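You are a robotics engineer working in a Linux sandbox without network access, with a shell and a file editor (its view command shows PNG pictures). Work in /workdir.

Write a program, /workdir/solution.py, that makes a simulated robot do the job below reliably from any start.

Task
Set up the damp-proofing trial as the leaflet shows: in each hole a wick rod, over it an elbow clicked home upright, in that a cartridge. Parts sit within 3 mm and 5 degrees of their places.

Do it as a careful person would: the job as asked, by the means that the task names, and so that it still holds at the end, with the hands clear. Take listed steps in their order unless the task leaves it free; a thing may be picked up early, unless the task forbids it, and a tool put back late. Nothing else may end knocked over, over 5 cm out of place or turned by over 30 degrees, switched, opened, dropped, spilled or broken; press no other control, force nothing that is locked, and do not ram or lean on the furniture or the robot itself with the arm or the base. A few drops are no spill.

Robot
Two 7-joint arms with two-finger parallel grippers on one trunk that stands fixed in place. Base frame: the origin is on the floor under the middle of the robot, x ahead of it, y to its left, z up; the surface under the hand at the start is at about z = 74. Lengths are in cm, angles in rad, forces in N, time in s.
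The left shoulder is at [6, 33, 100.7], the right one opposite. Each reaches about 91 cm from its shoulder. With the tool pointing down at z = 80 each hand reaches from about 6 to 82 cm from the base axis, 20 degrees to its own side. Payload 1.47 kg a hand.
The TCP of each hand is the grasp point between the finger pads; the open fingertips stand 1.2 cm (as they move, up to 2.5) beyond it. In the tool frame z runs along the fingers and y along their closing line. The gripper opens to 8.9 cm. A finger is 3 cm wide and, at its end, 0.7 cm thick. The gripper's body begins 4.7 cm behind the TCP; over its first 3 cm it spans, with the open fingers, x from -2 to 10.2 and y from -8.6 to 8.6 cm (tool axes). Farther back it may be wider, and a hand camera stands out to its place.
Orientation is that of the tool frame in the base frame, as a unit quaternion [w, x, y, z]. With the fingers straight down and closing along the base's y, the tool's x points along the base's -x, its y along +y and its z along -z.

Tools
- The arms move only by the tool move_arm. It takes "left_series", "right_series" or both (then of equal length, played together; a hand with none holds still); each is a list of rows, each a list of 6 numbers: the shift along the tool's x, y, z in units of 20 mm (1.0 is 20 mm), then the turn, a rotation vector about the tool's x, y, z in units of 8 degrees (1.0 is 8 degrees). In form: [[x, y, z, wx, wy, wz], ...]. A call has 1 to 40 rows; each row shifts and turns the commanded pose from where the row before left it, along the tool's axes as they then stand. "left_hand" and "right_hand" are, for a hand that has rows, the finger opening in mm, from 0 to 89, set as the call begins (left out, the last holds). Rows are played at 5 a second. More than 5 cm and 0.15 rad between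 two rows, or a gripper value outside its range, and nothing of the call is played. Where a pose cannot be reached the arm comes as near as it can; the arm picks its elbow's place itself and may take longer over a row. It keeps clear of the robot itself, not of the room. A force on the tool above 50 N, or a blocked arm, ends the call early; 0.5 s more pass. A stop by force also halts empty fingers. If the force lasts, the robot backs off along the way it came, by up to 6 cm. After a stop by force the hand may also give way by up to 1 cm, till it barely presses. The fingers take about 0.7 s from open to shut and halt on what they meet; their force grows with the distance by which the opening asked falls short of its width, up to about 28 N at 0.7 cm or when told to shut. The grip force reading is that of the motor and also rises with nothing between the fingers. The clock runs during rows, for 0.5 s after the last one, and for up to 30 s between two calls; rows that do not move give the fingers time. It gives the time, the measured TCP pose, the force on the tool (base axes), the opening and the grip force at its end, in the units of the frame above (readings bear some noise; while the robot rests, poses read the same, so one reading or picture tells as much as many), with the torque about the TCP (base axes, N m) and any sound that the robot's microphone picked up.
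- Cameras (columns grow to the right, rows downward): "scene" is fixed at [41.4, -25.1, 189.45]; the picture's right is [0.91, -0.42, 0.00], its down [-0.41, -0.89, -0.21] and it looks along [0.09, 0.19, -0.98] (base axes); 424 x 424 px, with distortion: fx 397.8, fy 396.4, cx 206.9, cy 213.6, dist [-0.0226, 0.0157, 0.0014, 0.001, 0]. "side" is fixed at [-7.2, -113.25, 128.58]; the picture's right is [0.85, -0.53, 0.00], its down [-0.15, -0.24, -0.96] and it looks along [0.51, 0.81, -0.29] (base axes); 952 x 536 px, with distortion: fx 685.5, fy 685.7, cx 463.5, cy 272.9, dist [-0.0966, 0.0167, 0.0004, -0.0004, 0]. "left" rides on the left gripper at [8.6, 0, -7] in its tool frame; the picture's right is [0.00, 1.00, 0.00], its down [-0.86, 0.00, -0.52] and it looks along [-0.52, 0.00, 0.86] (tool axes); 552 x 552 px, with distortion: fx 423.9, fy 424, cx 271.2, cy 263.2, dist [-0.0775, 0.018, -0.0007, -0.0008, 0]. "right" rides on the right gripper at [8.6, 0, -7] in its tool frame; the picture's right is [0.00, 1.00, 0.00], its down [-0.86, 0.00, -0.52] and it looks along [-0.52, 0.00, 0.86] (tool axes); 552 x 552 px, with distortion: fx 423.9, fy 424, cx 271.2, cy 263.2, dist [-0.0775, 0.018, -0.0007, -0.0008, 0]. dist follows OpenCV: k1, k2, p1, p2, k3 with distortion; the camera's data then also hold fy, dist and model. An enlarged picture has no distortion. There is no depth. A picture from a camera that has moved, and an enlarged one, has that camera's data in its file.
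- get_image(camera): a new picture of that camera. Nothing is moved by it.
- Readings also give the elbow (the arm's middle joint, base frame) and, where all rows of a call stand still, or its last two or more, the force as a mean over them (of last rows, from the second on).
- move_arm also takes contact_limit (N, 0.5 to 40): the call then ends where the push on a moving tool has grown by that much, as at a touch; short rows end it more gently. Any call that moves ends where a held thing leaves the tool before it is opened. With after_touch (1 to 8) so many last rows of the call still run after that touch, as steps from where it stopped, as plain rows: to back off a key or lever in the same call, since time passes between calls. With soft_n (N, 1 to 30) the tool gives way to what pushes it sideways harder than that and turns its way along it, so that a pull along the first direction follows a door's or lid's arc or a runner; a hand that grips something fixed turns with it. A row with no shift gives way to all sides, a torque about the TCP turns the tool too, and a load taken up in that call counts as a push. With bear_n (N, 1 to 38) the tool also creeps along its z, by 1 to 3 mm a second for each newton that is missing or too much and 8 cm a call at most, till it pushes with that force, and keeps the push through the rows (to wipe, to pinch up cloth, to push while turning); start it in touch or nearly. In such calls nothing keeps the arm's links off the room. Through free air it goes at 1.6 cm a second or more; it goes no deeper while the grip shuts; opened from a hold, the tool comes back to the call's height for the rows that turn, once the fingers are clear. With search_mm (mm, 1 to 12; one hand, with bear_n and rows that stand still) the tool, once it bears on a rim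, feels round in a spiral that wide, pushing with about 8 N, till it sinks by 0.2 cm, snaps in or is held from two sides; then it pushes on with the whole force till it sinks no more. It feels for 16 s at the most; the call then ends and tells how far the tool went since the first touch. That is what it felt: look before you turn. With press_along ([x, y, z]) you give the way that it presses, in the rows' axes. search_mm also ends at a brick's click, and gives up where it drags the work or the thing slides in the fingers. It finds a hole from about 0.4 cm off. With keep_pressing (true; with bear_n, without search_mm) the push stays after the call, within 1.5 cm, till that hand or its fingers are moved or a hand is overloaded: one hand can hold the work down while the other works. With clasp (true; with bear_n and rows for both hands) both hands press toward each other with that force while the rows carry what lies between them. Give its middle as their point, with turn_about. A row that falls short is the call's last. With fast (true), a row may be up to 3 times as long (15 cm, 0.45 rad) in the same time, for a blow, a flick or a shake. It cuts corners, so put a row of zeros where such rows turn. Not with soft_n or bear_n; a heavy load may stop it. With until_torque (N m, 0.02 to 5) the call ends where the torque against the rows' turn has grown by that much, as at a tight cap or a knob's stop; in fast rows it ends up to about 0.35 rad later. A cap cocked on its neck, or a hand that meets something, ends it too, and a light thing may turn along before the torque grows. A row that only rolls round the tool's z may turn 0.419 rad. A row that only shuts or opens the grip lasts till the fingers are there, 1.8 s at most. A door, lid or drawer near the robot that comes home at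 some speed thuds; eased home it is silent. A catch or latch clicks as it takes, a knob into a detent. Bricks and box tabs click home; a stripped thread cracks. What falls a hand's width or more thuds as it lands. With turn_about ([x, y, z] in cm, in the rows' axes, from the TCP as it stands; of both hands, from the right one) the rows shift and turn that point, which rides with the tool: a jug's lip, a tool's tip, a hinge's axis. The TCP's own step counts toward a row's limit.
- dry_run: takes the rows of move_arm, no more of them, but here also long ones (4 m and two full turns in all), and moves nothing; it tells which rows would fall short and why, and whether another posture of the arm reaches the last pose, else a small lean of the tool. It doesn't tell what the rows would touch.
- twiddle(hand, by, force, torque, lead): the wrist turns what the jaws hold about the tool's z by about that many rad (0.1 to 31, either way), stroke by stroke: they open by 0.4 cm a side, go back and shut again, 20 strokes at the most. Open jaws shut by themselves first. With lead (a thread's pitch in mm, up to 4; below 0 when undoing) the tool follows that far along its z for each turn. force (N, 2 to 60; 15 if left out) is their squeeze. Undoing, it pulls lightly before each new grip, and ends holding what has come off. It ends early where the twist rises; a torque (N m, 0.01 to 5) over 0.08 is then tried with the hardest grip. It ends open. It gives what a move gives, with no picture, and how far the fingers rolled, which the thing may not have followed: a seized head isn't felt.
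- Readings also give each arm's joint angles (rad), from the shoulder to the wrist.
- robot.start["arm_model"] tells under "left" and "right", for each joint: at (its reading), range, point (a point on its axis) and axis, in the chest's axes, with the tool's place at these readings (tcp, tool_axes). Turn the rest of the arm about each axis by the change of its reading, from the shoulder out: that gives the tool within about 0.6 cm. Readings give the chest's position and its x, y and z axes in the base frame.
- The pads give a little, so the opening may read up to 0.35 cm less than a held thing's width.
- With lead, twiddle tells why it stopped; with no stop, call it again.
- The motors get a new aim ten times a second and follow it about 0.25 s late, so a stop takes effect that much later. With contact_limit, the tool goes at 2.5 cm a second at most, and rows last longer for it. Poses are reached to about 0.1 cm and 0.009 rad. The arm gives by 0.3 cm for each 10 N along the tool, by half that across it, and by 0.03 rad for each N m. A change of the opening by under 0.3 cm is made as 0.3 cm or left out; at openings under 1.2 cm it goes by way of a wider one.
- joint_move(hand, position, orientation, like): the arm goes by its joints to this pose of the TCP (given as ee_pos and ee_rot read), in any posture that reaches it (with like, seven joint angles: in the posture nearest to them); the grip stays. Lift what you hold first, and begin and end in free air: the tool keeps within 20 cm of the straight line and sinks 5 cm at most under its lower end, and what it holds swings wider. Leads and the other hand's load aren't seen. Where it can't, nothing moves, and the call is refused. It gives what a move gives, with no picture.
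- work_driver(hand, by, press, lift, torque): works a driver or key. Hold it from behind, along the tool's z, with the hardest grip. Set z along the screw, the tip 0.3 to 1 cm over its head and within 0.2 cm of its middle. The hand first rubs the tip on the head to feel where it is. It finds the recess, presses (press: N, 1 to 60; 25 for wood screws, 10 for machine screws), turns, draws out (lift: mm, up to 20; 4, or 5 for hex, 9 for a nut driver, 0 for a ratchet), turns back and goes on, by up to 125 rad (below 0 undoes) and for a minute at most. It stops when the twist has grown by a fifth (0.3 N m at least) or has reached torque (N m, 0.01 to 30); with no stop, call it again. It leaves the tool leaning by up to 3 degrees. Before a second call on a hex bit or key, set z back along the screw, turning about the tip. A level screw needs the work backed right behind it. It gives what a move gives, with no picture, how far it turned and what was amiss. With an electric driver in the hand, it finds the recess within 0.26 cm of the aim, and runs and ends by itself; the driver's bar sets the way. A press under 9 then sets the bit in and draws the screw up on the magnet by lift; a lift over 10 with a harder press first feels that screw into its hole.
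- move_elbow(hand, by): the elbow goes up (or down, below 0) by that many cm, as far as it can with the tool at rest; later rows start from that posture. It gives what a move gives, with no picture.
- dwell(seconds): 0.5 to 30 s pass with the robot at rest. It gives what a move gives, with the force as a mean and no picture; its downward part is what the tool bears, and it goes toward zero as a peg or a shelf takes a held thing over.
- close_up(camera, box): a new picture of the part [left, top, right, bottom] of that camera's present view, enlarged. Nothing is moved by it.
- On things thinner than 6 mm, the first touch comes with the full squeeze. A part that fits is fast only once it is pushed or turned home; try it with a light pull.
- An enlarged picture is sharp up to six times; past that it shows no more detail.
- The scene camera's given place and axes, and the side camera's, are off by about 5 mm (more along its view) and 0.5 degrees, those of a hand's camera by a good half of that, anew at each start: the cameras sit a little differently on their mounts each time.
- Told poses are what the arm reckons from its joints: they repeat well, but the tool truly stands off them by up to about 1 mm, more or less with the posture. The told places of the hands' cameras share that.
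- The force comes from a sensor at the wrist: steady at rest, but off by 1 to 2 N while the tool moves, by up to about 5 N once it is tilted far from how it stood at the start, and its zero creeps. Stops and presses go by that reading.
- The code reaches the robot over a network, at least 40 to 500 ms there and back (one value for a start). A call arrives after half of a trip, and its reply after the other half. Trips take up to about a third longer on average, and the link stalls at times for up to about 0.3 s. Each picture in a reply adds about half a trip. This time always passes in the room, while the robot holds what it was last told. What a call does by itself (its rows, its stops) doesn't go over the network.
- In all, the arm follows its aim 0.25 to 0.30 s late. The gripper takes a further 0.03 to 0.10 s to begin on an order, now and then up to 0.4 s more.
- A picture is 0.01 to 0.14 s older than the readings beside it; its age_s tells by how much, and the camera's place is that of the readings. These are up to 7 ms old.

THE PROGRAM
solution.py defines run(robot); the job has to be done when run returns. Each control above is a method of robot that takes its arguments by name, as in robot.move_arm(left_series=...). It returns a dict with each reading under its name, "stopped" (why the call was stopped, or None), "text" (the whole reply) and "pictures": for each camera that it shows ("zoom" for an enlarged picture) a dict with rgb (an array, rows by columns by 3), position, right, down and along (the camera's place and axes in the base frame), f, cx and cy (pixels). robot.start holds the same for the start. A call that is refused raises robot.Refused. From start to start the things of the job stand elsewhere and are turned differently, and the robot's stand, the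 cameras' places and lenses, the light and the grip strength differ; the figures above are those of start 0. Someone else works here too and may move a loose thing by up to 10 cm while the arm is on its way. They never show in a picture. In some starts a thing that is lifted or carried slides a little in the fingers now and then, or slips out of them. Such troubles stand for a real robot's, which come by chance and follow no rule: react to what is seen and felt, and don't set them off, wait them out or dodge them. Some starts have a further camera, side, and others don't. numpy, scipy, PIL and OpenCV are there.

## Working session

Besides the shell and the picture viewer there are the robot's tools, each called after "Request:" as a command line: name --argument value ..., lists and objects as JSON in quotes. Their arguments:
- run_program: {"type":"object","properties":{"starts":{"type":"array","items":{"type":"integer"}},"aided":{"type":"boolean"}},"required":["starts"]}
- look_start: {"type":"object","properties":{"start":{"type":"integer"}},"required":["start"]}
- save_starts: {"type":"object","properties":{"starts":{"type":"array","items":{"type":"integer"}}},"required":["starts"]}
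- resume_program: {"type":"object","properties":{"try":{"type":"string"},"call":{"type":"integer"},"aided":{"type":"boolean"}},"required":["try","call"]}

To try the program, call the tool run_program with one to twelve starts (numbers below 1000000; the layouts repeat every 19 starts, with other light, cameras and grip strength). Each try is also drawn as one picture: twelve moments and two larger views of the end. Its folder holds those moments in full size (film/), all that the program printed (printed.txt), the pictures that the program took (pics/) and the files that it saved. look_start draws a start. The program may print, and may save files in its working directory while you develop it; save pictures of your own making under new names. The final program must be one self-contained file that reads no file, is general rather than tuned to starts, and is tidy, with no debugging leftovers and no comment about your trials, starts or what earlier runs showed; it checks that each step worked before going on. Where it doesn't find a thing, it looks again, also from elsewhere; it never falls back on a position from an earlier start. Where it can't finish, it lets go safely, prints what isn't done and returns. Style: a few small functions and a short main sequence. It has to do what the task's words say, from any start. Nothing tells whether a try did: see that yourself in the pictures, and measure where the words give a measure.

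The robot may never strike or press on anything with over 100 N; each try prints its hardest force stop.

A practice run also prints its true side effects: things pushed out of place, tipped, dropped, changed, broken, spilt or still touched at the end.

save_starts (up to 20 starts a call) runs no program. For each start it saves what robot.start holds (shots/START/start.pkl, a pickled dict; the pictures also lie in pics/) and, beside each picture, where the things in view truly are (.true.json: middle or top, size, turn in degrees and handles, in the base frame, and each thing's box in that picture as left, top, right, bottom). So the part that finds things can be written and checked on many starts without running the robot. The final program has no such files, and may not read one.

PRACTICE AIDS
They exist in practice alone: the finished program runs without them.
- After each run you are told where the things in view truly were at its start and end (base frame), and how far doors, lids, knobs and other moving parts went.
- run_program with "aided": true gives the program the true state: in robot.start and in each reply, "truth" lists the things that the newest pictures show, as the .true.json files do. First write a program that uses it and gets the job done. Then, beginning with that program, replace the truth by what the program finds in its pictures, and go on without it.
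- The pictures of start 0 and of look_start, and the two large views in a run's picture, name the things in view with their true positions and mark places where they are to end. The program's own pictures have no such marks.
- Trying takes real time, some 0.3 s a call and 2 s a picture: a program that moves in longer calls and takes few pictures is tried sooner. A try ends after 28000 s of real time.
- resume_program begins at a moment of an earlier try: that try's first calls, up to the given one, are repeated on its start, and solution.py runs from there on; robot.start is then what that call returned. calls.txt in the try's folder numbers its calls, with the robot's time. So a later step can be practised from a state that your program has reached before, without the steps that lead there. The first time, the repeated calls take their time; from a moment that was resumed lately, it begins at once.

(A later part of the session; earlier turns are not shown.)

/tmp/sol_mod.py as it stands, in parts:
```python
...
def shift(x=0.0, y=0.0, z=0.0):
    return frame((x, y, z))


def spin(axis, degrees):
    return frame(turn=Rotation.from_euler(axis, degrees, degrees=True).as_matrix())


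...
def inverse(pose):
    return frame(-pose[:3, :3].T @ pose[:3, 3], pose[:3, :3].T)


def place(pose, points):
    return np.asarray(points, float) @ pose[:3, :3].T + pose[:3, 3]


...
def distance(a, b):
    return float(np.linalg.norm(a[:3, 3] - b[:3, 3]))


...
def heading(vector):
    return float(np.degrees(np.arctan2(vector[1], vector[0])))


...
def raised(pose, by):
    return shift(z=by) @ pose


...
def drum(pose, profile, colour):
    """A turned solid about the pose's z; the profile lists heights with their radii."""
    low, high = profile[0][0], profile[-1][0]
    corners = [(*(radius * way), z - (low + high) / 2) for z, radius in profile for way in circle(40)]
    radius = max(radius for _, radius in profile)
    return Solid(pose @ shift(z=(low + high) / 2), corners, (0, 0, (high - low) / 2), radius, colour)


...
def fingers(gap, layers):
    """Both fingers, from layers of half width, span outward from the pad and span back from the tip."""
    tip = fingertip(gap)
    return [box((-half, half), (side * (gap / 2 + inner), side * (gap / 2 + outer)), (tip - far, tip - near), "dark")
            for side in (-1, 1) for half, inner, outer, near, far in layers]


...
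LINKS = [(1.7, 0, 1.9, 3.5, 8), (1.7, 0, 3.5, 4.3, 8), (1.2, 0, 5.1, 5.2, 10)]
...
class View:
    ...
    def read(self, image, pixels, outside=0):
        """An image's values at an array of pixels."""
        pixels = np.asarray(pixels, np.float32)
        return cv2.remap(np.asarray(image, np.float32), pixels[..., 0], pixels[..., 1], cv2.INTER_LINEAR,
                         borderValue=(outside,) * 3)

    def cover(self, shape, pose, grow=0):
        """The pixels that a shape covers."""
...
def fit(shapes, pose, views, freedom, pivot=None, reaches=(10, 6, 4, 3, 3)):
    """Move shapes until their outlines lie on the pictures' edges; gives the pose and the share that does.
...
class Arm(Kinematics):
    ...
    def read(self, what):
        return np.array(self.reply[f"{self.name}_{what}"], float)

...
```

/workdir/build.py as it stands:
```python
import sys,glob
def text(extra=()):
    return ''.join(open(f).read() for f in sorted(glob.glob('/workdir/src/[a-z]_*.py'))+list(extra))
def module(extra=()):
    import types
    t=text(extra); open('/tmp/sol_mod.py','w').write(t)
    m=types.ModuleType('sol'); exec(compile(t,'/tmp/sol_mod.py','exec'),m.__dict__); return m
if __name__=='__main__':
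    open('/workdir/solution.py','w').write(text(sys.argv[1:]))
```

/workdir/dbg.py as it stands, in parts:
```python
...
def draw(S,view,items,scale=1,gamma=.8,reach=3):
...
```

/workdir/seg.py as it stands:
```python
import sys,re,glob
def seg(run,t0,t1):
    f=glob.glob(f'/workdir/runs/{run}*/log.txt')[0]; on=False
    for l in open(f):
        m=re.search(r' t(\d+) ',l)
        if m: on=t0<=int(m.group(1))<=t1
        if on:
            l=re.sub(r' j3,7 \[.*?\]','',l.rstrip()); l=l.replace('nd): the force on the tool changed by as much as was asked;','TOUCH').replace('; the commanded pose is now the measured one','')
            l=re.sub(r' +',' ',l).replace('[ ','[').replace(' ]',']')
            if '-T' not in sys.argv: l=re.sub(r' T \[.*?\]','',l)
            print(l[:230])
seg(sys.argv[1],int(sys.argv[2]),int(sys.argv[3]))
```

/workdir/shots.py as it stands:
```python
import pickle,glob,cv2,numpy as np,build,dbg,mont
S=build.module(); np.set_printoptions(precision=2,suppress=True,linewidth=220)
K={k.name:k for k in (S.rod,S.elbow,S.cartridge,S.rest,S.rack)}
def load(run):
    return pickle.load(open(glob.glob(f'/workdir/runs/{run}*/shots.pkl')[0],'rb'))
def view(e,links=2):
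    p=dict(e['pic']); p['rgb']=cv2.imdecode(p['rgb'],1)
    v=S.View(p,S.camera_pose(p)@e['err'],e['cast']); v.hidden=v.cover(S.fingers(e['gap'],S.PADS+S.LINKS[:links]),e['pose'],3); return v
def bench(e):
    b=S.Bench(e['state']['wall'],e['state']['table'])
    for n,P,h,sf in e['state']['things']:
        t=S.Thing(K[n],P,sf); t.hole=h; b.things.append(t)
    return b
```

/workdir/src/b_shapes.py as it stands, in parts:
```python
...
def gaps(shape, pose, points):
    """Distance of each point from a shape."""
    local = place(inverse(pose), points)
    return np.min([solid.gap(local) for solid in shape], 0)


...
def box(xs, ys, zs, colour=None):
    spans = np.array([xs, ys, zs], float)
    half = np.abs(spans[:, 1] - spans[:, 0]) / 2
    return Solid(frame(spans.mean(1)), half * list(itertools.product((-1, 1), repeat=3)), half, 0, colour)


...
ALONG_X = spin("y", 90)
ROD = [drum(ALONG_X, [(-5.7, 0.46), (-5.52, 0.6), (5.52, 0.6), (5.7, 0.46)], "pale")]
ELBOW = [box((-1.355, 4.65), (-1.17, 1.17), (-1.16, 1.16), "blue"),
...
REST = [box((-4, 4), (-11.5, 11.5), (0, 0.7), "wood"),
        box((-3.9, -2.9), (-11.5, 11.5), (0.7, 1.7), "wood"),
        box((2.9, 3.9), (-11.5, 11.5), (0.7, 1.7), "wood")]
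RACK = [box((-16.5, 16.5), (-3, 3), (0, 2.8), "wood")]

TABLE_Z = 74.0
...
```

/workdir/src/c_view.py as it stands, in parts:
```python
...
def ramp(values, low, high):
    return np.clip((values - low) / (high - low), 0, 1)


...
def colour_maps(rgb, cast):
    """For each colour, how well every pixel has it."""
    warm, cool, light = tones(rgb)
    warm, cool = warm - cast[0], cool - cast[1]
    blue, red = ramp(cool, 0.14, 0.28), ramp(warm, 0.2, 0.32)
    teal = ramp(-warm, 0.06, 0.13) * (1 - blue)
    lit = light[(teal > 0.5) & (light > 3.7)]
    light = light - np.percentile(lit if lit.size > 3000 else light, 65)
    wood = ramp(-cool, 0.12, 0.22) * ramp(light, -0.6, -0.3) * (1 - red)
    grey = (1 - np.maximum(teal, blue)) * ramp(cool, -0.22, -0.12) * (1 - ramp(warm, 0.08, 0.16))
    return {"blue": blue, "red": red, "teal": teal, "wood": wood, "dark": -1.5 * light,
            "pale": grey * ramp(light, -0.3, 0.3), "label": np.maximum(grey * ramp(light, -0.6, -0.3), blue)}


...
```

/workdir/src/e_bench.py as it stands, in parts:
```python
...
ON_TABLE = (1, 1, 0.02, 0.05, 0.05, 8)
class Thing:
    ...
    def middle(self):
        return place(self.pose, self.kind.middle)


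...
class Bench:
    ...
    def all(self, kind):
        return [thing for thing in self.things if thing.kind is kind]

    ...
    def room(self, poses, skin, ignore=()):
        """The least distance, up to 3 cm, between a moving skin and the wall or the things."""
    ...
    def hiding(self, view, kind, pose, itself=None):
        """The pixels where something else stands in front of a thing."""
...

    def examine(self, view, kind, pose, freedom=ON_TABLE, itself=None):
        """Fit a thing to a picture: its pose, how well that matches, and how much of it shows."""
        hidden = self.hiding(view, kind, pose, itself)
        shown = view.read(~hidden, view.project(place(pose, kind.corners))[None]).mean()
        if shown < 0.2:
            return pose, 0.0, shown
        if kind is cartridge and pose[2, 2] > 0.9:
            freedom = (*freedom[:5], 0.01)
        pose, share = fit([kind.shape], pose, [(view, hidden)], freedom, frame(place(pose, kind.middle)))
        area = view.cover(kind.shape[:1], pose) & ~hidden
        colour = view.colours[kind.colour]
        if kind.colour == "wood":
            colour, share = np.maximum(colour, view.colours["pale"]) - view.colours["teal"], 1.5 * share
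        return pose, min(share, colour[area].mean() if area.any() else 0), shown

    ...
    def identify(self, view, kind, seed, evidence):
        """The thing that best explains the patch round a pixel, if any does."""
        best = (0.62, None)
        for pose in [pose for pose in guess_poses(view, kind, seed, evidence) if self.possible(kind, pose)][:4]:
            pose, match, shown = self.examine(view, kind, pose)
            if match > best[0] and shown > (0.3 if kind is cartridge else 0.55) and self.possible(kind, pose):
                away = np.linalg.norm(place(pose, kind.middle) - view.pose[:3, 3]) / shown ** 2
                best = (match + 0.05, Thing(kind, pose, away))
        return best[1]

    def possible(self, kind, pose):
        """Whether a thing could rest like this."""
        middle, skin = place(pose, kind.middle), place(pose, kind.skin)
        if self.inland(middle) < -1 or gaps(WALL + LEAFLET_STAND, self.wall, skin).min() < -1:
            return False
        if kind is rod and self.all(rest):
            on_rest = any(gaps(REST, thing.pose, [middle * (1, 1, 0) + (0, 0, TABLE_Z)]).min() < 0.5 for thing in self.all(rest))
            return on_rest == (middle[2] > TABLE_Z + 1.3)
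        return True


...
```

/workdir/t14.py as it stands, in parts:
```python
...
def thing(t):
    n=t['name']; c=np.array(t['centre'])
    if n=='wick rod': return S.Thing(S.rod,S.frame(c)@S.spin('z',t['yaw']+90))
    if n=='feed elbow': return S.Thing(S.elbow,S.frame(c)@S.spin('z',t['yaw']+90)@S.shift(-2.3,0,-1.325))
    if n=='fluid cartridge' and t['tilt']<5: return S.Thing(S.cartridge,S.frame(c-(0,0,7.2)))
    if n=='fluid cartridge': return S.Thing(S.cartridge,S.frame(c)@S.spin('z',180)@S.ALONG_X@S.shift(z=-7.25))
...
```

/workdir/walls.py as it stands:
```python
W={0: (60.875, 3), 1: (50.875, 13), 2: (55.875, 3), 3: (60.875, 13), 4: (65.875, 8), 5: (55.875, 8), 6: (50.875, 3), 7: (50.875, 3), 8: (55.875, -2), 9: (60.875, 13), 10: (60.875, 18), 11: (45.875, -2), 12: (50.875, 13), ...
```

View /workdir/v/a.png

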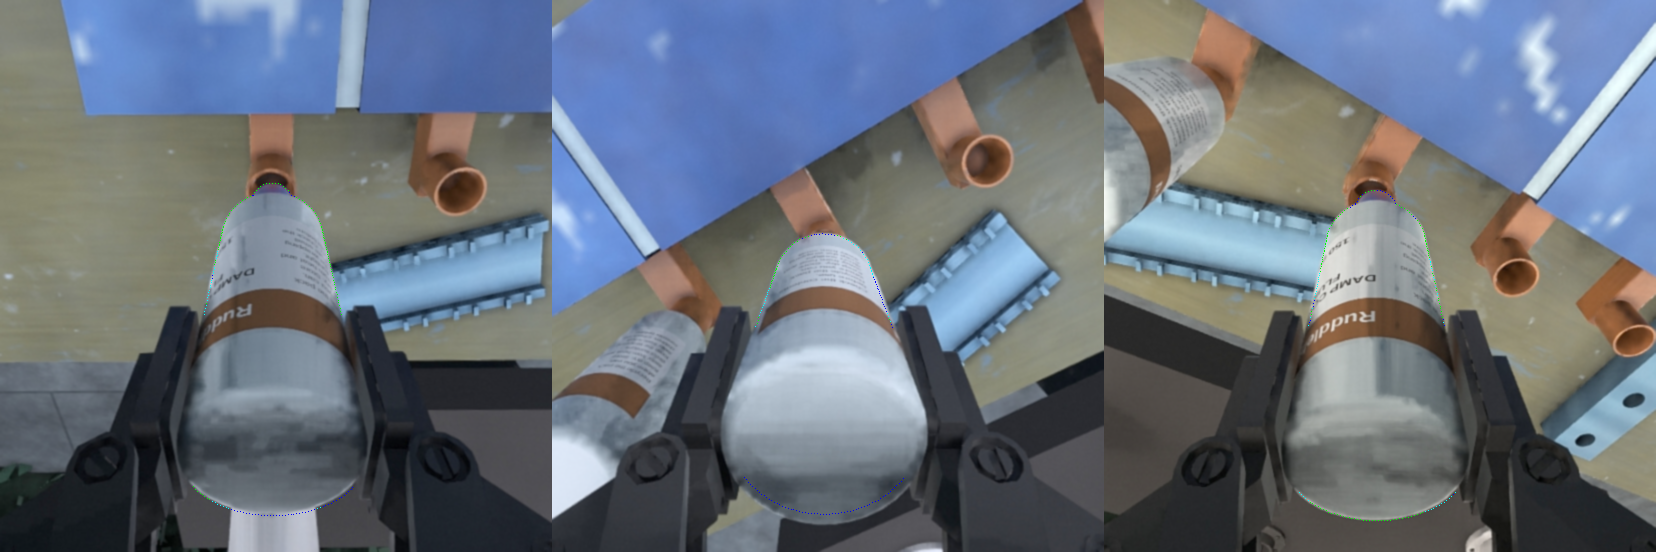

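```bash
cd /workdir && python3 seg.py 017_start1 218 262; python3 seg.py 017_start5 160 174 | head -20
```

```text
 #112 t219 l 3 [33.75 16.18 77.5] [16.2 4.2 -0.1] F [-0.3 -0.4 0.6] g 1.15
 #113 t220 l 5 [33.73 16.12 80.] [16.2 4.2 -0.1] F [-0.2 -0.2 0.4] g 1.15
 #115 t223 l 9 [43.61 23.04 82.52] [0.2 4.1 -0.] F [-0.4 -0.2 0.6] g 1.15
 #116 shot 16 gauge_grip
> grip shift [0.06 -0.04 -0.1] turn [0.02 0.52 -0.2] est-true [0. 0. 0.09] axis [1. 0.01 -0.01] true [44.3, 23.0, 81.0] yaw -90.0 tilt 90 ft [80.4, 81.7]
 #117 t225 l 1 [43.59 23.01 82.4] [0.2 4.5 0.2] F [-0.1 -0.2 0.4] g 1.15
 #118 t228 l 14 [46.57 23.02 82.34] [0.2 4.6 0.2] F [-0.2 -0.4 0.9] g 1.15 TOUCH
 #119 t229 l 3 [46.56 23.01 82.35] [0.2 4.4 0.3] F [-13.2 0. 7.] g 1.15
 #120 t230 l 1 [46.58 23.01 82.32] [0.2 4.7 0.2] F [0.4 -0.5 1.4] g 1.15
> press left 2.27
 #121 t231 l 3 [43.58 22.94 82.25] [0.2 4.5 0.2] F [-0.2 -0.4 0.7] g 1.15
 #122 shot 17 gauge_grip
> grip shift [-0. -0.03 -0.08] turn [0.01 0.36 -0.2] est-true [0.04 -0.08 0.02] axis [1. 0.01 0.] true [44.3, 23.0, 80.8] yaw -90.0 tilt 90 ft [80.1, 81.5]
 #123 t233 l 1 [43.58 23.07 82.62] [0.2 4.5 0.2] F [-0.1 -0.3 0.4] g 1.15
 #124 t236 l 14 [48.73 23.03 82.52] [0.2 4.4 0.2] F [-0.3 -0.8 -1.3] g 1.15
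 #125 t237 l 1 [48.9 22.98 82.53] [0.2 4.5 0.2] F [0.1 -0.6 -0.2] g 1.15
 #126 t238 l 1 [48.86 22.97 82.43] [0.2 4.5 0.2] F [-0.3 -0.3 0.6] g 1.15
> press left -0.08
> feed False
 #127 t240 l 3 [48.85 22.97 82.43] [0.2 4.5 0.2] F [-0.1 -0.2 0.7] g 3.17
 #128 t242 l 4 [41.68 22.93 82.47] [0.2 4.6 0.2] F [-0.1 -0.3 0.6] g 3.17
 #129 t242 l 1 [41.71 23.06 81.6] [0.3 4. -0.] F [-0.2 -0.2 0.6] g 3.17
 #130 t244 l 3 [41.7 23.06 81.61] [0.3 4.1 -0.] F [-0.2 -0.3 0.8] g 0.0
 #131 t247 l 8 [43.84 23. 82.33] [0.3 4. -0.] F [-0.3 -0.2 0.7] g 0.0
 #132 t248 l 3 [44.01 22.95 82.26] [0.2 3.7 0.1] F [-6.4 -0.6 3.6] g 0.0
 #133 t249 l 3 [44.8 22.95 82.4] [0.3 4. -0.] F [-0.2 -0.1 0.5] g 0.0
 #134 t251 l 3 [44.89 22.95 82.36] [0.2 3.4 0.1] F [-12. 0.3 6.2] g 0.0
 #135 t252 l 2 [45.63 23.05 82.57] [0.2 4.1 -0.] F [-0.3 -0.2 0.7] g 0.0
 #136 t253 l 3 [46.19 22.95 82.58] [0.2 4.1 -0.] F [-0.4 -0.4 1.] g 0.0
 #137 t254 l 2 [46.46 22.97 82.54] [0.2 4. -0.] F [-1.5 -0.2 0.7] g 0.0
 #138 t256 l 2 [46.47 23. 82.52] [-0. 3.9 -0.1] F [-6.9 -0.9 1.7] g 0.0
 #139 t257 l 2 [46.49 23. 82.53] [-0. 3.6 -0.1] F [-11.5 0. 4.5] g 0.0
 #140 t258 l 1 [46.48 22.99 82.52] [-0.1 3.6 0.] F [-1.2 -0.2 0.8] g 0.0
> press left 0.07
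 #141 t259 l 1 [44.94 22.93 82.51] [-0. 3.7 -0.1] F [-0.4 -0.4 0.8] g 0.0
> push True
 #142 t260 l 3 [44.73 22.99 86.5] [-0. 3.7 -0.1] F [-0.3 -0.4 0.7] g 0.0
 #83 t163 l 19 [48.48 27.93 82.49] [0.2 4.1 0.3] F [0.1 0.1 0.1] g 1.17
 #84 shot 13 gauge_grip
> grip shift [0.05 -0.03 -0.07] turn [0.02 0.3 0.02] est-true [-0.02 0.01 0.04] axis [1. 0. -0.] true [49.2, 27.9, 81.0] yaw -90.0 tilt 90 ft [80.3, 81.7]
 #85 t165 l 1 [48.57 27.88 82.39] [0.2 4.2 -0.2] F [-0.3 0.5 0.5] g 1.17
 #86 t167 l 13 [51.51 27.92 82.39] [0.2 4.4 -0.2] F [-0.6 -0.2 0.6] g 1.17 TOUCH
 #87 t169 l 3 [52.04 27.95 82.47] [0.2 4.4 -0.2] F [-0.2 0.1 0.6] g 1.17
 #88 t170 l 3 [52.58 27.93 82.46] [0.2 4.4 -0.2] F [-0.2 0. 0.4] g 1.17
 #89 t171 l 3 [53.09 27.92 82.45] [0.2 4.4 -0.2] F [-0.2 0.2 0.] g 1.17
 #90 t172 l 2 [53.56 27.88 82.46] [0.2 4.4 -0.2] F [-0.1 1.1 0.2] g 1.17
 #91 t173 l 1 [53.66 27.92 82.46] [0.2 4.4 -0.2] F [-0.2 0.2 0.] g 1.17
 #92 t174 l 1 [53.7 27.9 82.46] [0.2 4.4 -0.2] F [-0.4 0.4 0.1] g 1.17
> press left 0.01
> feed False
```

```bash
cd /workdir && cat > t19.py <<'E'
from shots import *
import itertools,time,glob,pickle
E=[]
for s in range(1,9): E+=load(f'017_start{s}')
E+=load('016')
es=[e for e in E if e['why']=='gauge_grip']
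SNUG=(0.1,0.03,0.1,0.2,0.5,0.2); LOOSE=(0.6,0.03,0.6,0.3,6,0.3)
def setup(e):
    v=view(e); v.blockers=S.fingers(e['gap'],S.PADS+S.LINKS[:2]),e['pose']; return [(v,np.zeros_like(v.hidden))]
def dev(k,A,B): return np.linalg.norm(S.place(A,k.skin)-S.place(B,k.skin),axis=1).max()
def gauge(k,views,tool,held):
    pivot=tool@S.shift(z=1)
    pose,share=S.fit([k.shape],tool@held,views,SNUG,pivot,reaches=(6,4,3))
    best=(share+0.08,pose,0)
    if share<0.85:
        for turn,x,z in [(0,0,0)]+list(itertools.product((-14,0,14),(-0.7,0.7),(-0.7,0.7))):
            p,s=S.fit([k.shape],pivot@S.shift(x,0,z-0)@S.spin('y',turn)@S.shift(z=-1)@held,views,LOOSE,pivot,reaches=(28,20,12,7,4,3))
            if s>best[0]: best=(s,p,1)
    return best
rng=np.random.default_rng(0)
for name in K:
    k=K[name]; rows=[]
    for e in es:
        if e['move']['kind']!=name: continue
        views=setup(e); tool=e['pose']; held=S.inverse(e['move']['grip']); piv=tool@S.shift(z=1)
        p1,s1=S.fit([k.shape],tool@held,views,SNUG,piv,reaches=(6,4,3))
        p2,s2=S.fit([k.shape],tool@held,views,LOOSE,piv,reaches=(28,20,12,7,4,3))
        d=S.shift(z=1)@S.shift(rng.uniform(-1,1),0,rng.uniform(-1,1))@S.spin('y',rng.uniform(-18,18))@S.shift(z=-1)
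        t=time.time(); b=gauge(k,views,tool,d@held); t=time.time()-t
        rows.append([s1,dev(k,p1,tool@held),s2,dev(k,p2,tool@held),b[0],dev(k,b[1],p1),t])
    if rows:
        r=np.array(rows); print(name,len(r))
        for i,n in enumerate(['snug share','snug dev','loose share','loose dev','multi share','multi err','time']): print('  ',n,np.percentile(r[:,i],[0,10,50,90,100]))
E
python3 t19.py
```

```text
wick rod 23
   snug share [0.75 0.79 0.89 0.98 1.  ]
   snug dev [0.04 0.06 0.1  0.17 0.19]
   loose share [0.74 0.85 0.9  0.97 1.  ]
   loose dev [0.17 0.19 0.42 0.55 0.6 ]
   multi share [0.76 0.87 0.91 0.97 1.  ]
   multi err [0.02 0.04 0.42 0.49 1.08]
   time [0.53 0.57 0.65 0.74 0.76]
elbow 18
   snug share [0.71 0.79 0.89 0.96 0.99]
   snug dev [0.06 0.07 0.11 0.15 0.22]
   loose share [0.8  0.8  0.9  0.97 0.99]
   loose dev [0.08 0.14 0.18 0.23 0.32]
   multi share [0.79 0.83 0.91 0.97 0.99]
   multi err [0.03 0.04 0.08 0.16 0.42]
   time [0.82 0.88 1.27 1.57 1.61]
cartridge 35
   snug share [0.48 0.62 0.74 0.91 0.95]
   snug dev [0.05 0.07 0.1  0.15 0.21]
   loose share [0.56 0.6  0.81 0.89 0.95]
   loose dev [0.07 0.1  0.16 0.38 0.57]
   multi share [0.6  0.63 0.81 0.9  0.95]
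   multi err [0.01 0.01 0.08 0.26 0.59]
   time [0.62 0.65 0.73 1.1  1.3 ]
```

```bash
cd /workdir && cat > t20.py <<'E'
from shots import *
import itertools,time,glob,pickle
E=[]
for s in range(1,9): E+=load(f'017_start{s}')
E+=load('016')
es=[e for e in E if e['why']=='gauge_grip']
LOOSE=(0.6,0.03,0.6,0.3,6,0.3)
def setup(e):
    v=view(e); v.blockers=S.fingers(e['gap'],S.PADS+S.LINKS[:2]),e['pose']; return [(v,np.zeros_like(v.hidden))]
def test(name,shapes):
    k=K[name]; C=[(setup(e),e['pose'],S.inverse(e['move']['grip'])) for e in es if e['move']['kind']==name]
    for label,shape in shapes:
        rows=[]
        for views,tool,held in C:
            p,s=S.fit([shape],tool@held,views,LOOSE,tool@S.shift(z=1),reaches=(12,7,4,3))
            D=S.inverse(tool@held)@p
            tip={'wick rod':(5.7,0,0),'elbow':(5.9,0,0),'cartridge':(0,0,0)}[name]
            pk=np.degrees(S.Rotation.from_matrix(D[:3,:3]).as_rotvec())
            rows.append(np.r_[(S.place(D,tip)-tip),pk,s,np.degrees(np.arccos(-tool[2,2]))])
        r=np.array(rows); print(name,label,'tip,turn,share med',np.median(r,0)[:7],'sd',r.std(0)[:6])
    return r
def rodf(L,r,c=.18,e=.14): return [S.drum(S.ALONG_X,[(-L,r-e),(-L+c,r),(L-c,r),(L,r-e)],'pale')]
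test('wick rod',[((L,r),rodf(L,r)) for L in (5.7,5.65,5.75) for r in (.58,.59,.6,.61)])
e=[e for e in es if e['move']['kind']=='wick rod']
ims=[dbg.draw(S,setup(x)[0][0],[(S.ROD,x['pose']@S.inverse(x['move']['grip']),np.zeros((552,552),bool))],2)[200:1104,300:800] for x in (e[0],e[8],e[12])]
cv2.imwrite('v/a.png',np.hstack(ims))
E
python3 t20.py
```

```text
wick rod (5.7, 0.58) tip,turn,share med [-0.16 -0.02  0.1  -0.    1.48  0.02  0.87] sd [0.09 0.04 0.1  0.02 0.42 0.19]
wick rod (5.7, 0.59) tip,turn,share med [-0.09 -0.02  0.06 -0.01  0.96  0.03  0.89] sd [0.09 0.04 0.1  0.02 0.42 0.2 ]
wick rod (5.7, 0.6) tip,turn,share med [-0.01 -0.02  0.01 -0.01  0.41  0.04  0.89] sd [0.09 0.04 0.1  0.03 0.43 0.2 ]
wick rod (5.7, 0.61) tip,turn,share med [ 0.07 -0.02 -0.04 -0.02 -0.09  0.04  0.89] sd [0.09 0.04 0.1  0.03 0.44 0.21]
wick rod (5.65, 0.58) tip,turn,share med [-0.2  -0.02  0.15 -0.    1.19  0.02  0.88] sd [0.09 0.04 0.1  0.02 0.42 0.19]
wick rod (5.65, 0.59) tip,turn,share med [-0.13 -0.02  0.1  -0.01  0.67  0.03  0.89] sd [0.09 0.04 0.1  0.02 0.42 0.2 ]
wick rod (5.65, 0.6) tip,turn,share med [-0.06 -0.02  0.05 -0.01  0.14  0.04  0.89] sd [0.09 0.04 0.1  0.03 0.44 0.21]
wick rod (5.65, 0.61) tip,turn,share med [ 0.03 -0.02  0.01 -0.02 -0.41  0.04  0.9 ] sd [0.09 0.05 0.1  0.03 0.45 0.21]
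wick rod (5.75, 0.58) tip,turn,share med [-0.11 -0.02  0.06 -0.    1.73  0.01  0.88] sd [0.09 0.04 0.1  0.02 0.41 0.18]
wick rod (5.75, 0.59) tip,turn,share med [-0.06 -0.02  0.01 -0.01  1.26  0.02  0.89] sd [0.08 0.04 0.08 0.02 0.3  0.19]
wick rod (5.75, 0.6) tip,turn,share med [ 0.03 -0.02 -0.04 -0.01  0.73  0.04  0.89] sd [0.08 0.04 0.08 0.03 0.3  0.2 ]
wick rod (5.75, 0.61) tip,turn,share med [ 0.11 -0.02 -0.08 -0.02  0.19  0.05  0.89] sd [0.08 0.04 0.08 0.03 0.32 0.21]
```

View /workdir/v/a.png

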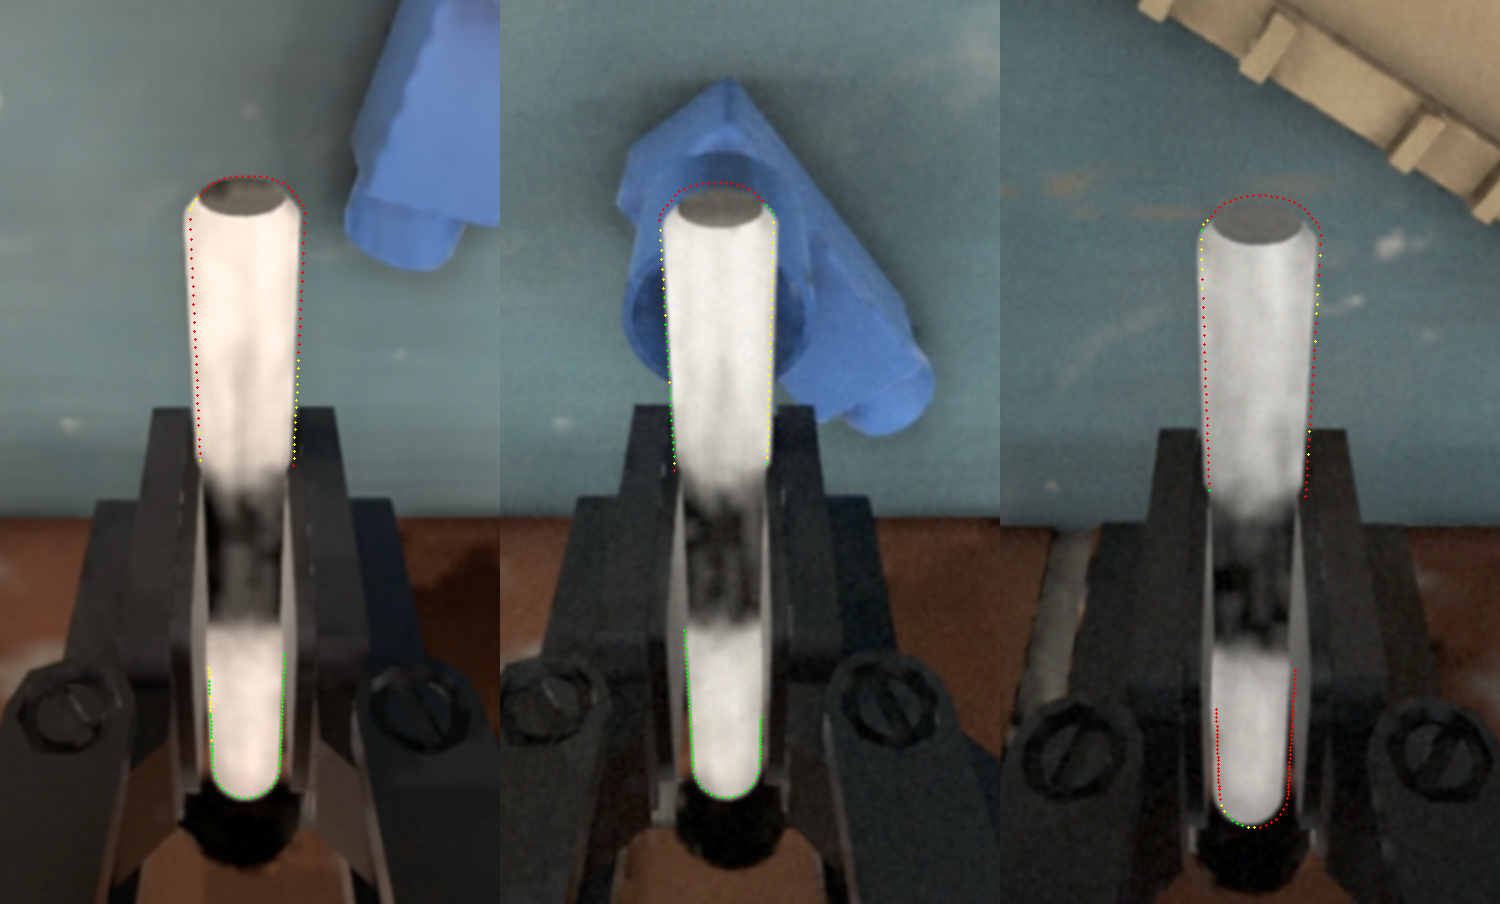

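```bash
cd /workdir && cat > t21.py <<'E'
exec(open('t20.py').read().split("def test")[0])
def dev(k,A,B): return np.linalg.norm(S.place(A,k.skin)-S.place(B,k.skin),axis=1).max()
k=K['wick rod']; rng=np.random.default_rng(0)
for mode in ('pale','label','mask'):
    rows=[]
    for e in es:
        if e['move']['kind']!=k.name: continue
        views=setup(e); tool=e['pose']; held=S.inverse(e['move']['grip']); piv=tool@S.shift(z=1); v=views[0][0]
        if mode=='label': v.colours['pale']=v.colours['label']
        if mode=='mask': v.colours['pale']=np.maximum(v.colours['pale'],v.colours['label']*(1-v.colours['blue']))
        d=S.shift(z=1)@S.shift(rng.uniform(-1,1),0,rng.uniform(-1,1))@S.spin('y',rng.uniform(-18,18))@S.shift(z=-1)
        best=(0,None)
        for turn,x,z in [(0,0,0)]+list(itertools.product((-14,0,14),(-0.7,0.7),(-0.7,0.7))):
            p,s=S.fit([k.shape],piv@S.shift(x,0,z)@S.spin('y',turn)@S.shift(z=-1)@d@held,views,LOOSE,piv,reaches=(28,20,12,7,4,3))
            if s>best[0]: best=(s,p)
        p,s=S.fit([k.shape],best[1],views,LOOSE,piv,reaches=(6,4,3))
        D=S.inverse(tool@held)@p; tip=(5.7,0,0)
        rows.append(np.r_[(S.place(D,tip)-tip),np.degrees(S.Rotation.from_matrix(D[:3,:3]).as_rotvec()),s])
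    r=np.array(rows); print(mode,np.median(r,0),r.std(0))
E
python3 t21.py
```

```text
pale [ 0.35 -0.02 -0.15 -0.01  1.55  0.02  0.9 ] [0.21 0.04 0.11 0.04 0.61 0.21 0.06]
label [-0.02 -0.02  0.01 -0.01  0.48  0.06  0.82] [0.15 0.05 0.1  0.04 0.46 0.21 0.07]
mask [-0.01 -0.02 -0.01 -0.01  0.53  0.04  0.84] [0.16 0.05 0.1  0.04 0.47 0.22 0.07]
```

```bash
cd /workdir && cat t11.py data.py | head -80; grep -h "^> pick" runs/017*/log.txt runs/016*/log.txt | grep "ft \[75.3" | awk '{print}' | sed 's/.*est-true \[\([^]]*\)\].*/\1/' | python3 -c "
import sys,numpy as np
r=np.array([[float(x) for x in l.split()] for l in sys.stdin]); print(len(r),r.mean(0),r.std(0),np.abs(r).max(0))"
```

```text
import data, build, cv2, numpy as np, dbg, mont, pickle, sys, time
S=build.module(); np.set_printoptions(precision=2,suppress=True,linewidth=200)
NAMES={'wick rod':'wick rod','feed elbow':'elbow','fluid cartridge':'cartridge','wick rest':'wick rest','cartridge block':'rack'}
def centre(t): return S.place(t.pose,(2.3,0,1.35)) if t.kind is S.elbow else t.middle()
def compare(bench,truth):
    out=[]; used=set(); worst={}
    for t in truth:
        c=[x for x in bench.things if x.kind.name==NAMES.get(t['name'])]
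        x=min(c,key=lambda x:np.linalg.norm(centre(x)-t['centre']),default=None)
        if x is None or np.linalg.norm(centre(x)-t['centre'])>2.5: out.append(f"MISS {t['name']} {t['centre']}"); continue
        used.add(id(x)); d=np.linalg.norm(centre(x)-t['centre']); a=0
        if x.kind in (S.rod,S.elbow):
            m=360 if x.kind is S.elbow else 180; a=abs((S.heading(x.pose[:3,0])-t['yaw']-90+m/2)%m-m/2)
        w=worst.setdefault(x.kind.name,[0,0]); w[0]=max(w[0],round(float(d),2)); w[1]=max(w[1],round(a,1))
    out+=[f'EXTRA {x.kind.name} {centre(x)} z{x.pose[2,:3]}' for x in bench.things if id(x) not in used]
    return worst,out
def calibrate(E,cast):
    p=dict(E[0]['pic']); p['rgb']=np.max([e['pic']['rgb'] for e in E[:3]],0)
    mount=S.inverse(dbg.toolpose(S,E[0]))@S.camera_pose(E[0]['pic']); v=S.View(p,mount,cast); v.hidden[480:]=True
    P,q=S.fit([S.fingers(E[0]['gap'],S.PADS)],np.eye(4),[(v,v.hidden)],(.2,.2,.4,.17,.17,.17),pivot=mount,reaches=(24,14,8,5,3,3))
    return S.inverse(mount)@S.inverse(P)@mount
if __name__=='__main__':
  R=data.runs()
  for s in [int(a) for a in sys.argv[1:]] or R:
    L=data.load(R[s]); t0=time.time()
    for h in ('left','right'):
        E=[e for e in L if e['hand']==h]; cast=S.colour_cast([e['pic'] for e in E[:2]]); fix=calibrate(E,cast)
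        for e in E:
            e['v']=v=S.View(e['pic'],S.camera_pose(e['pic'])@fix,cast); v.hidden=v.cover(S.fingers(e['gap'],S.PADS+S.LINKS[:2]),dbg.toolpose(S,e),4)
    V=[e['v'] for e in L if e['tag']=='survey']; wall=S.find_wall(V); bench=S.Bench(wall,S.find_table(V)); ims=[]
    bench.observe(V)
    for e in L:
        if e['tag']!='survey': bench.observe([e['v']])
        if len(sys.argv)==2: ims.append(dbg.draw(S,e['v'],[(t.kind.shape,t.pose) for t in bench.things]))
    truth={(t['name'],tuple(t['centre'])):t for e in L for t in e['truth']}.values()
    w,o=compare(bench,truth); tb=S.place(S.inverse(wall),np.c_[bench.table[:,0],bench.table[:,0,0]*0])
    print(s,wall[:2,3],round(S.heading(wall[:3,0]),2),tb.min(0)[:2].round(),tb.max(0)[:2].round(),w,round(time.time()-t0,1)); [print('    ',x) for x in o]
    if ims: mont.mont(ims,4,'v/a.png',.8)
import pickle, glob, cv2, numpy as np, re
def runs():
    fs=sorted(glob.glob('runs/01[23]_start*/log.pkl'),key=lambda f:int(re.search(r'start(\d+)',f).group(1)))
    return {int(re.search(r'start(\d+)',f).group(1)):f for f in fs}
def load(f):
    L=pickle.load(open(f,'rb'))
    for e in L:
        if 'pic' in e and e['pic']['rgb'].ndim<3: e['pic']['rgb']=cv2.imdecode(e['pic']['rgb'],1)
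    return L
42 [ 0.01238095 -0.03666667 -0.00047619] [0.06961833 0.09065021 0.00212959] [0.2  0.35 0.01]
```

```bash
cd /workdir && python3 build.py && python3 t11.py 0 1 2 3 4 5 6 7 8 9 > v/p_old.txt; python3 - <<'E'
import re
p='src/c_view.py'; s=open(p).read()
s=s.replace('''    return {"blue": blue, "red": red, "teal": teal, "wood": wood, "dark": -1.5 * light,
            "pale": grey * ramp(light, -0.3, 0.3), "label": np.maximum(grey * ramp(light, -0.6, -0.3), blue)}''','''    pale, grey = grey * ramp(light, -0.3, 0.3), grey * ramp(light, -0.6, -0.3)
    return {"blue": blue, "red": red, "teal": teal, "wood": wood, "dark": -1.5 * light,
            "pale": pale, "grey": grey, "label": np.maximum(grey, blue)}''')
open(p,'w').write(s)
p='src/b_shapes.py'; s=open(p).read(); s=s.replace('(5.7, 0.46)], "pale")]','(5.7, 0.46)], "grey")]'); open(p,'w').write(s)
E
python3 build.py && python3 t11.py 0 1 2 3 4 5 6 7 8 9 > v/p_new.txt; for f in v/p_old.txt v/p_new.txt; do echo $f; sed "s/\[.*{/{/; s/'rack[^]]*\], //; s/'wick rest[^]]*\], //" $f | cut -c1-130; done
```

```text
v/p_old.txt
v/p_new.txtTraceback (most recent call last):
  File "/workdir/t11.py", line 25, in <module>
    L=data.load(R[s]); t0=time.time()
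                ~^^^
KeyError: 0
Traceback (most recent call last):
  File "/workdir/t11.py", line 25, in <module>
    L=data.load(R[s]); t0=time.time()
                ~^^^
KeyError: 0
```

```bash
cd /workdir && python3 t11.py > v/p_new.txt; sed -i 's/(5.7, 0.46)\], "grey")\]/(5.7, 0.46)], "pale")]/' src/b_shapes.py; python3 build.py && python3 t11.py > v/p_old.txt; sed -i 's/(5.7, 0.46)\], "pale")\]/(5.7, 0.46)], "grey")]/' src/b_shapes.py; python3 - <<'E'
import re
for f in ('old','new'):
    print(f)
    for l in open(f'/workdir/v/p_{f}.txt'):
        m=re.search(r"^(\d+).*'wick rod': (\[.*?\])",l)
        print((m.group(1)+m.group(2)).replace('np.float64',''),end=' ') if m else print('\n',l.strip()[:70])
E
```

```text
Still running in the background as job /tmp/bash_jobs.1000/92f2695ef7c2 (pid 4556).
```

```bash
cat /tmp/bash_jobs.1000/92f2695ef7c2/stdout | cut -c1-400; cd /workdir; grep -n '"grey")\]' src/b_shapes.py
```

```text
old
19[0.26, 0.8] 20[0.24, 0.4] 21[0.2, 0.6] 
 MISS fluid cartridge [68.4, -9.2, 81.2]
22[0.39, 0.3] 
 EXTRA wick rod [42.66 -0.97 76.  ] z[-0.  0.  1.]
25[0.31, 0.2] 26[0.27, 0.1] 27[0.12, 0.4] 29[0.06, 0.1] 
 MISS fluid cartridge [76.1, 3.1, 81.2]
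30[0.13, 0.1] 
 MISS leaflet [80.7, -2.5, 99.3]
31[0.17, 0.4] 33[0.35, 0.6] 36[0.17, 0.5] 37[0.12, 0.6] new
19[0.26, 0.8] 20[0.24, 0.4] 
 EXTRA wick rod [34.3  16.26 76.  ] z[-0. -0.  1.]
21[0.2, 0.6] 
 MISS fluid cartridge [68.4, -9.2, 81.2]
22[0.27, 0.3] 
 EXTRA wick rod [48.13  7.69 76.  ] z[ 0. -0.  1.]

 EXTRA wick rod [43.    3.52 76.  ] z[0. 0. 1.]

 EXTRA wick rod [ 84.91 -20.51  74.6 ] z[ 0. -0.  1.]

 EXTRA wick rod [42.65 -0.97 76.  ] z[-0.  0.  1.]
25[0.31, 0.2] 26[0.27, 0.1] 27[0.56, 0.4] 
 EXTRA wick rod [ 37.92 -11.09  76.  ] z[0. 0. 1.]

 EXTRA wick rod [ 81.59 -35.    74.6 ] z[-0. -0.  1.]
29[0.06, 0.1] 
 MISS fluid cartridge [76.1, 3.1, 81.2]

 EXTRA wick rod [ 86.81 -14.06  74.6 ] z[-0. -0.  1.]
30[0.13, 0.1] 
 MISS leaflet [80.7, -2.5, 99.3]

 EXTRA wick rod [18.1  35.83 74.6 ] z[ 0. -0.  1.]

 EXTRA wick rod [ 18.09 -32.98  74.6 ] z[-0. -0.  1.]

 EXTRA wick rod [ 71.8  -34.73  74.6 ] z[-0. -0.  1.]
31[0.17, 0.4] 33[0.33, 0.6] 
 EXTRA wick rod [ 80.45 -35.66  74.6 ] z[-0.  0.  1.]
36[0.18, 0.5] 
 EXTRA wick rod [42.61  8.74 76.  ] z[0. 0. 1.]
37[0.12, 0.6] 
55:ROD = [drum(ALONG_X, [(-5.7, 0.46), (-5.52, 0.6), (5.52, 0.6), (5.7, 0.46)], "grey")]
```

```bash
cd /workdir && python3 - <<'E'
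def sub(p,a,b):
    s=open(p).read(); assert s.count(a)==1,(p,a,s.count(a)); open(p,'w').write(s.replace(a,b))
sub('src/b_shapes.py','(5.7, 0.46)], "grey")]','(5.7, 0.46)], "pale")]')
sub('src/e_bench.py','''            if match > best[0] and shown > (0.3 if kind is cartridge else 0.55) and self.possible(kind, pose):''',
'''            plausible = self.possible(kind, pose) and not self.taken(kind, pose)
            if match > best[0] and shown > (0.3 if kind is cartridge else 0.55) and plausible:''')
sub('src/e_bench.py','''    def possible(self, kind, pose):''','''    def taken(self, kind, pose):
        """Whether a known part already fills some of this room."""
        return any(gaps(other.kind.shape, other.pose, place(pose, kind.skin)).min() < -0.3 for other in self.things
                   if other.kind is kind and distance(other.pose, pose) < kind.size)

    def carries(self, kind, point):
        """Whether a point lies over a thing of this kind."""
        return any(gaps(kind.shape, thing.pose, [(*point[:2], TABLE_Z)]).min() < 0.5 for thing in self.all(kind))

    def possible(self, kind, pose):''')
sub('src/e_bench.py','''            on_rest = any(gaps(REST, thing.pose, [middle * (1, 1, 0) + (0, 0, TABLE_Z)]).min() < 0.5 for thing in self.all(rest))
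            return on_rest == (middle[2] > TABLE_Z + 1.3)''','''            return self.carries(rest, middle) == (middle[2] > TABLE_Z + 1.3)''')
sub('src/e_bench.py','''    def examine(self, view, kind, pose, freedom=ON_TABLE, itself=None):''','''    def examine(self, view, kind, pose, itself=None):''')
sub('src/e_bench.py','''        hidden = self.hiding(view, kind, pose, itself)
''','''        hidden, freedom = self.hiding(view, kind, pose, itself), ON_TABLE
''')
sub('src/e_bench.py','''            freedom = (*freedom[:5], 0.01)
''','''            freedom = (*freedom[:5], 0.01)
            pose = raised(pose, TABLE_Z + RACK_FLOOR * self.carries(rack, pose[:3, 3]) - pose[2, 3])
''')
sub('src/b_shapes.py','''RACK = [box((-16.5, 16.5), (-3, 3), (0, 2.8), "wood")]
''','''RACK, RACK_FLOOR = [box((-16.5, 16.5), (-3, 3), (0, 2.8), "wood")], 0.35
''')
E
cat > t22.py <<'E'
from shots import *
import walls
S0=S
def run(mouth,label,wallshape=None):
    rows=[]
    for r,lay in [(f'017_start{s}',s) for s in range(1,9)]+[('016',0)]:
        if r not in D:
            L=[e for e in load(r) if e['why']=='gauge_wall']; D[r]=[]
            for arm in ('left','right'):
                vs=[]
                for e in L:
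                    if e['arm']!=arm: continue
                    v=view(e); b=bench(e)
                    for t in b.things:
                        if S.place(S.inverse(b.wall),t.middle())[0]<3: v.hidden|=v.cover(t.kind.shape,t.pose,4)
                    vs.append((v,v.hidden))
                if vs: D[r].append((b.wall,vs))
        for w,vs in D[r]:
            P,sh=S.fit(([wallshape or S.WALL] if wallshape!=0 else [])+mouth,w,vs,(0.3,0.3,0.2,0.1,0.1,0.6))
            rows.append(np.r_[P[:3,3]-(*walls.W[lay],74),S.heading(P[:3,0]),sh])
    r=np.array(rows); print(label,r.mean(0).round(3),r.std(0).round(3))
D={}
def mouths(x,z,t,r): return [[S.drum(h@S.shift(x,0,z)@S.spin('y',t),[(0,r),(0.01,r)],'dark')] for h in S.HOLES]
run(S.MOUTHS,'now'); run([],'wall only'); run(S.MOUTHS,'mouth only',0)
for x,z,t,r in [(.2,.1,85.5,1.09),(.2,0.05,85.5,1.09),(.2,0,90,1.09),(.15,.05,90,1.06),(.2,.1,85.5,1.06),(.2,.1,85.5,1.12)]:
    run(mouths(x,z,t,r),(x,z,t,r))
E
python3 build.py; cat walls.py | head -5; python3 t22.py
```

```text
W={0: (60.875, 3), 1: (50.875, 13), 2: (55.875, 3), 3: (60.875, 13), 4: (65.875, 8), 5: (55.875, 8), 6: (50.875, 3), 7: (50.875, 3), 8: (55.875, -2), 9: (60.875, 13), 10: (60.875, 18), 11: (45.875, -2), 12: (50.875, 13), 13: (45.875, 13), 14: (55.875, -2), 15: (50.875, 3), 16: (55.875, 8), 17: (60.875, 8), 18: (55.875, -2)}
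now [ 0.12 -0.02 -0.02 -0.01  0.92] [0.07 0.04 0.04 0.11 0.02]
wall only [ 0.12 -0.02 -0.03 -0.01  0.9 ] [0.07 0.06 0.04 0.11 0.02]
mouth only [ 0.22 -0.02 -0.06 -0.05  0.97] [0.05 0.04 0.04 0.1  0.01]
(0.2, 0.1, 85.5, 1.09) [ 0.14 -0.02 -0.06 -0.01  0.93] [0.06 0.04 0.04 0.1  0.01]
(0.2, 0.05, 85.5, 1.09) [ 0.12 -0.02 -0.02 -0.02  0.92] [0.07 0.04 0.04 0.1  0.02]
(0.2, 0, 90, 1.09) [ 0.11 -0.02 -0.01 -0.03  0.91] [0.06 0.04 0.04 0.11 0.02]
(0.15, 0.05, 90, 1.06) [ 0.11 -0.02 -0.01 -0.01  0.92] [0.07 0.04 0.04 0.11 0.02]
(0.2, 0.1, 85.5, 1.06) [ 0.13 -0.02 -0.04 -0.01  0.93] [0.06 0.04 0.04 0.1  0.02]
(0.2, 0.1, 85.5, 1.12) [ 0.15 -0.01 -0.07 -0.01  0.91] [0.06 0.05 0.04 0.09 0.02]
```

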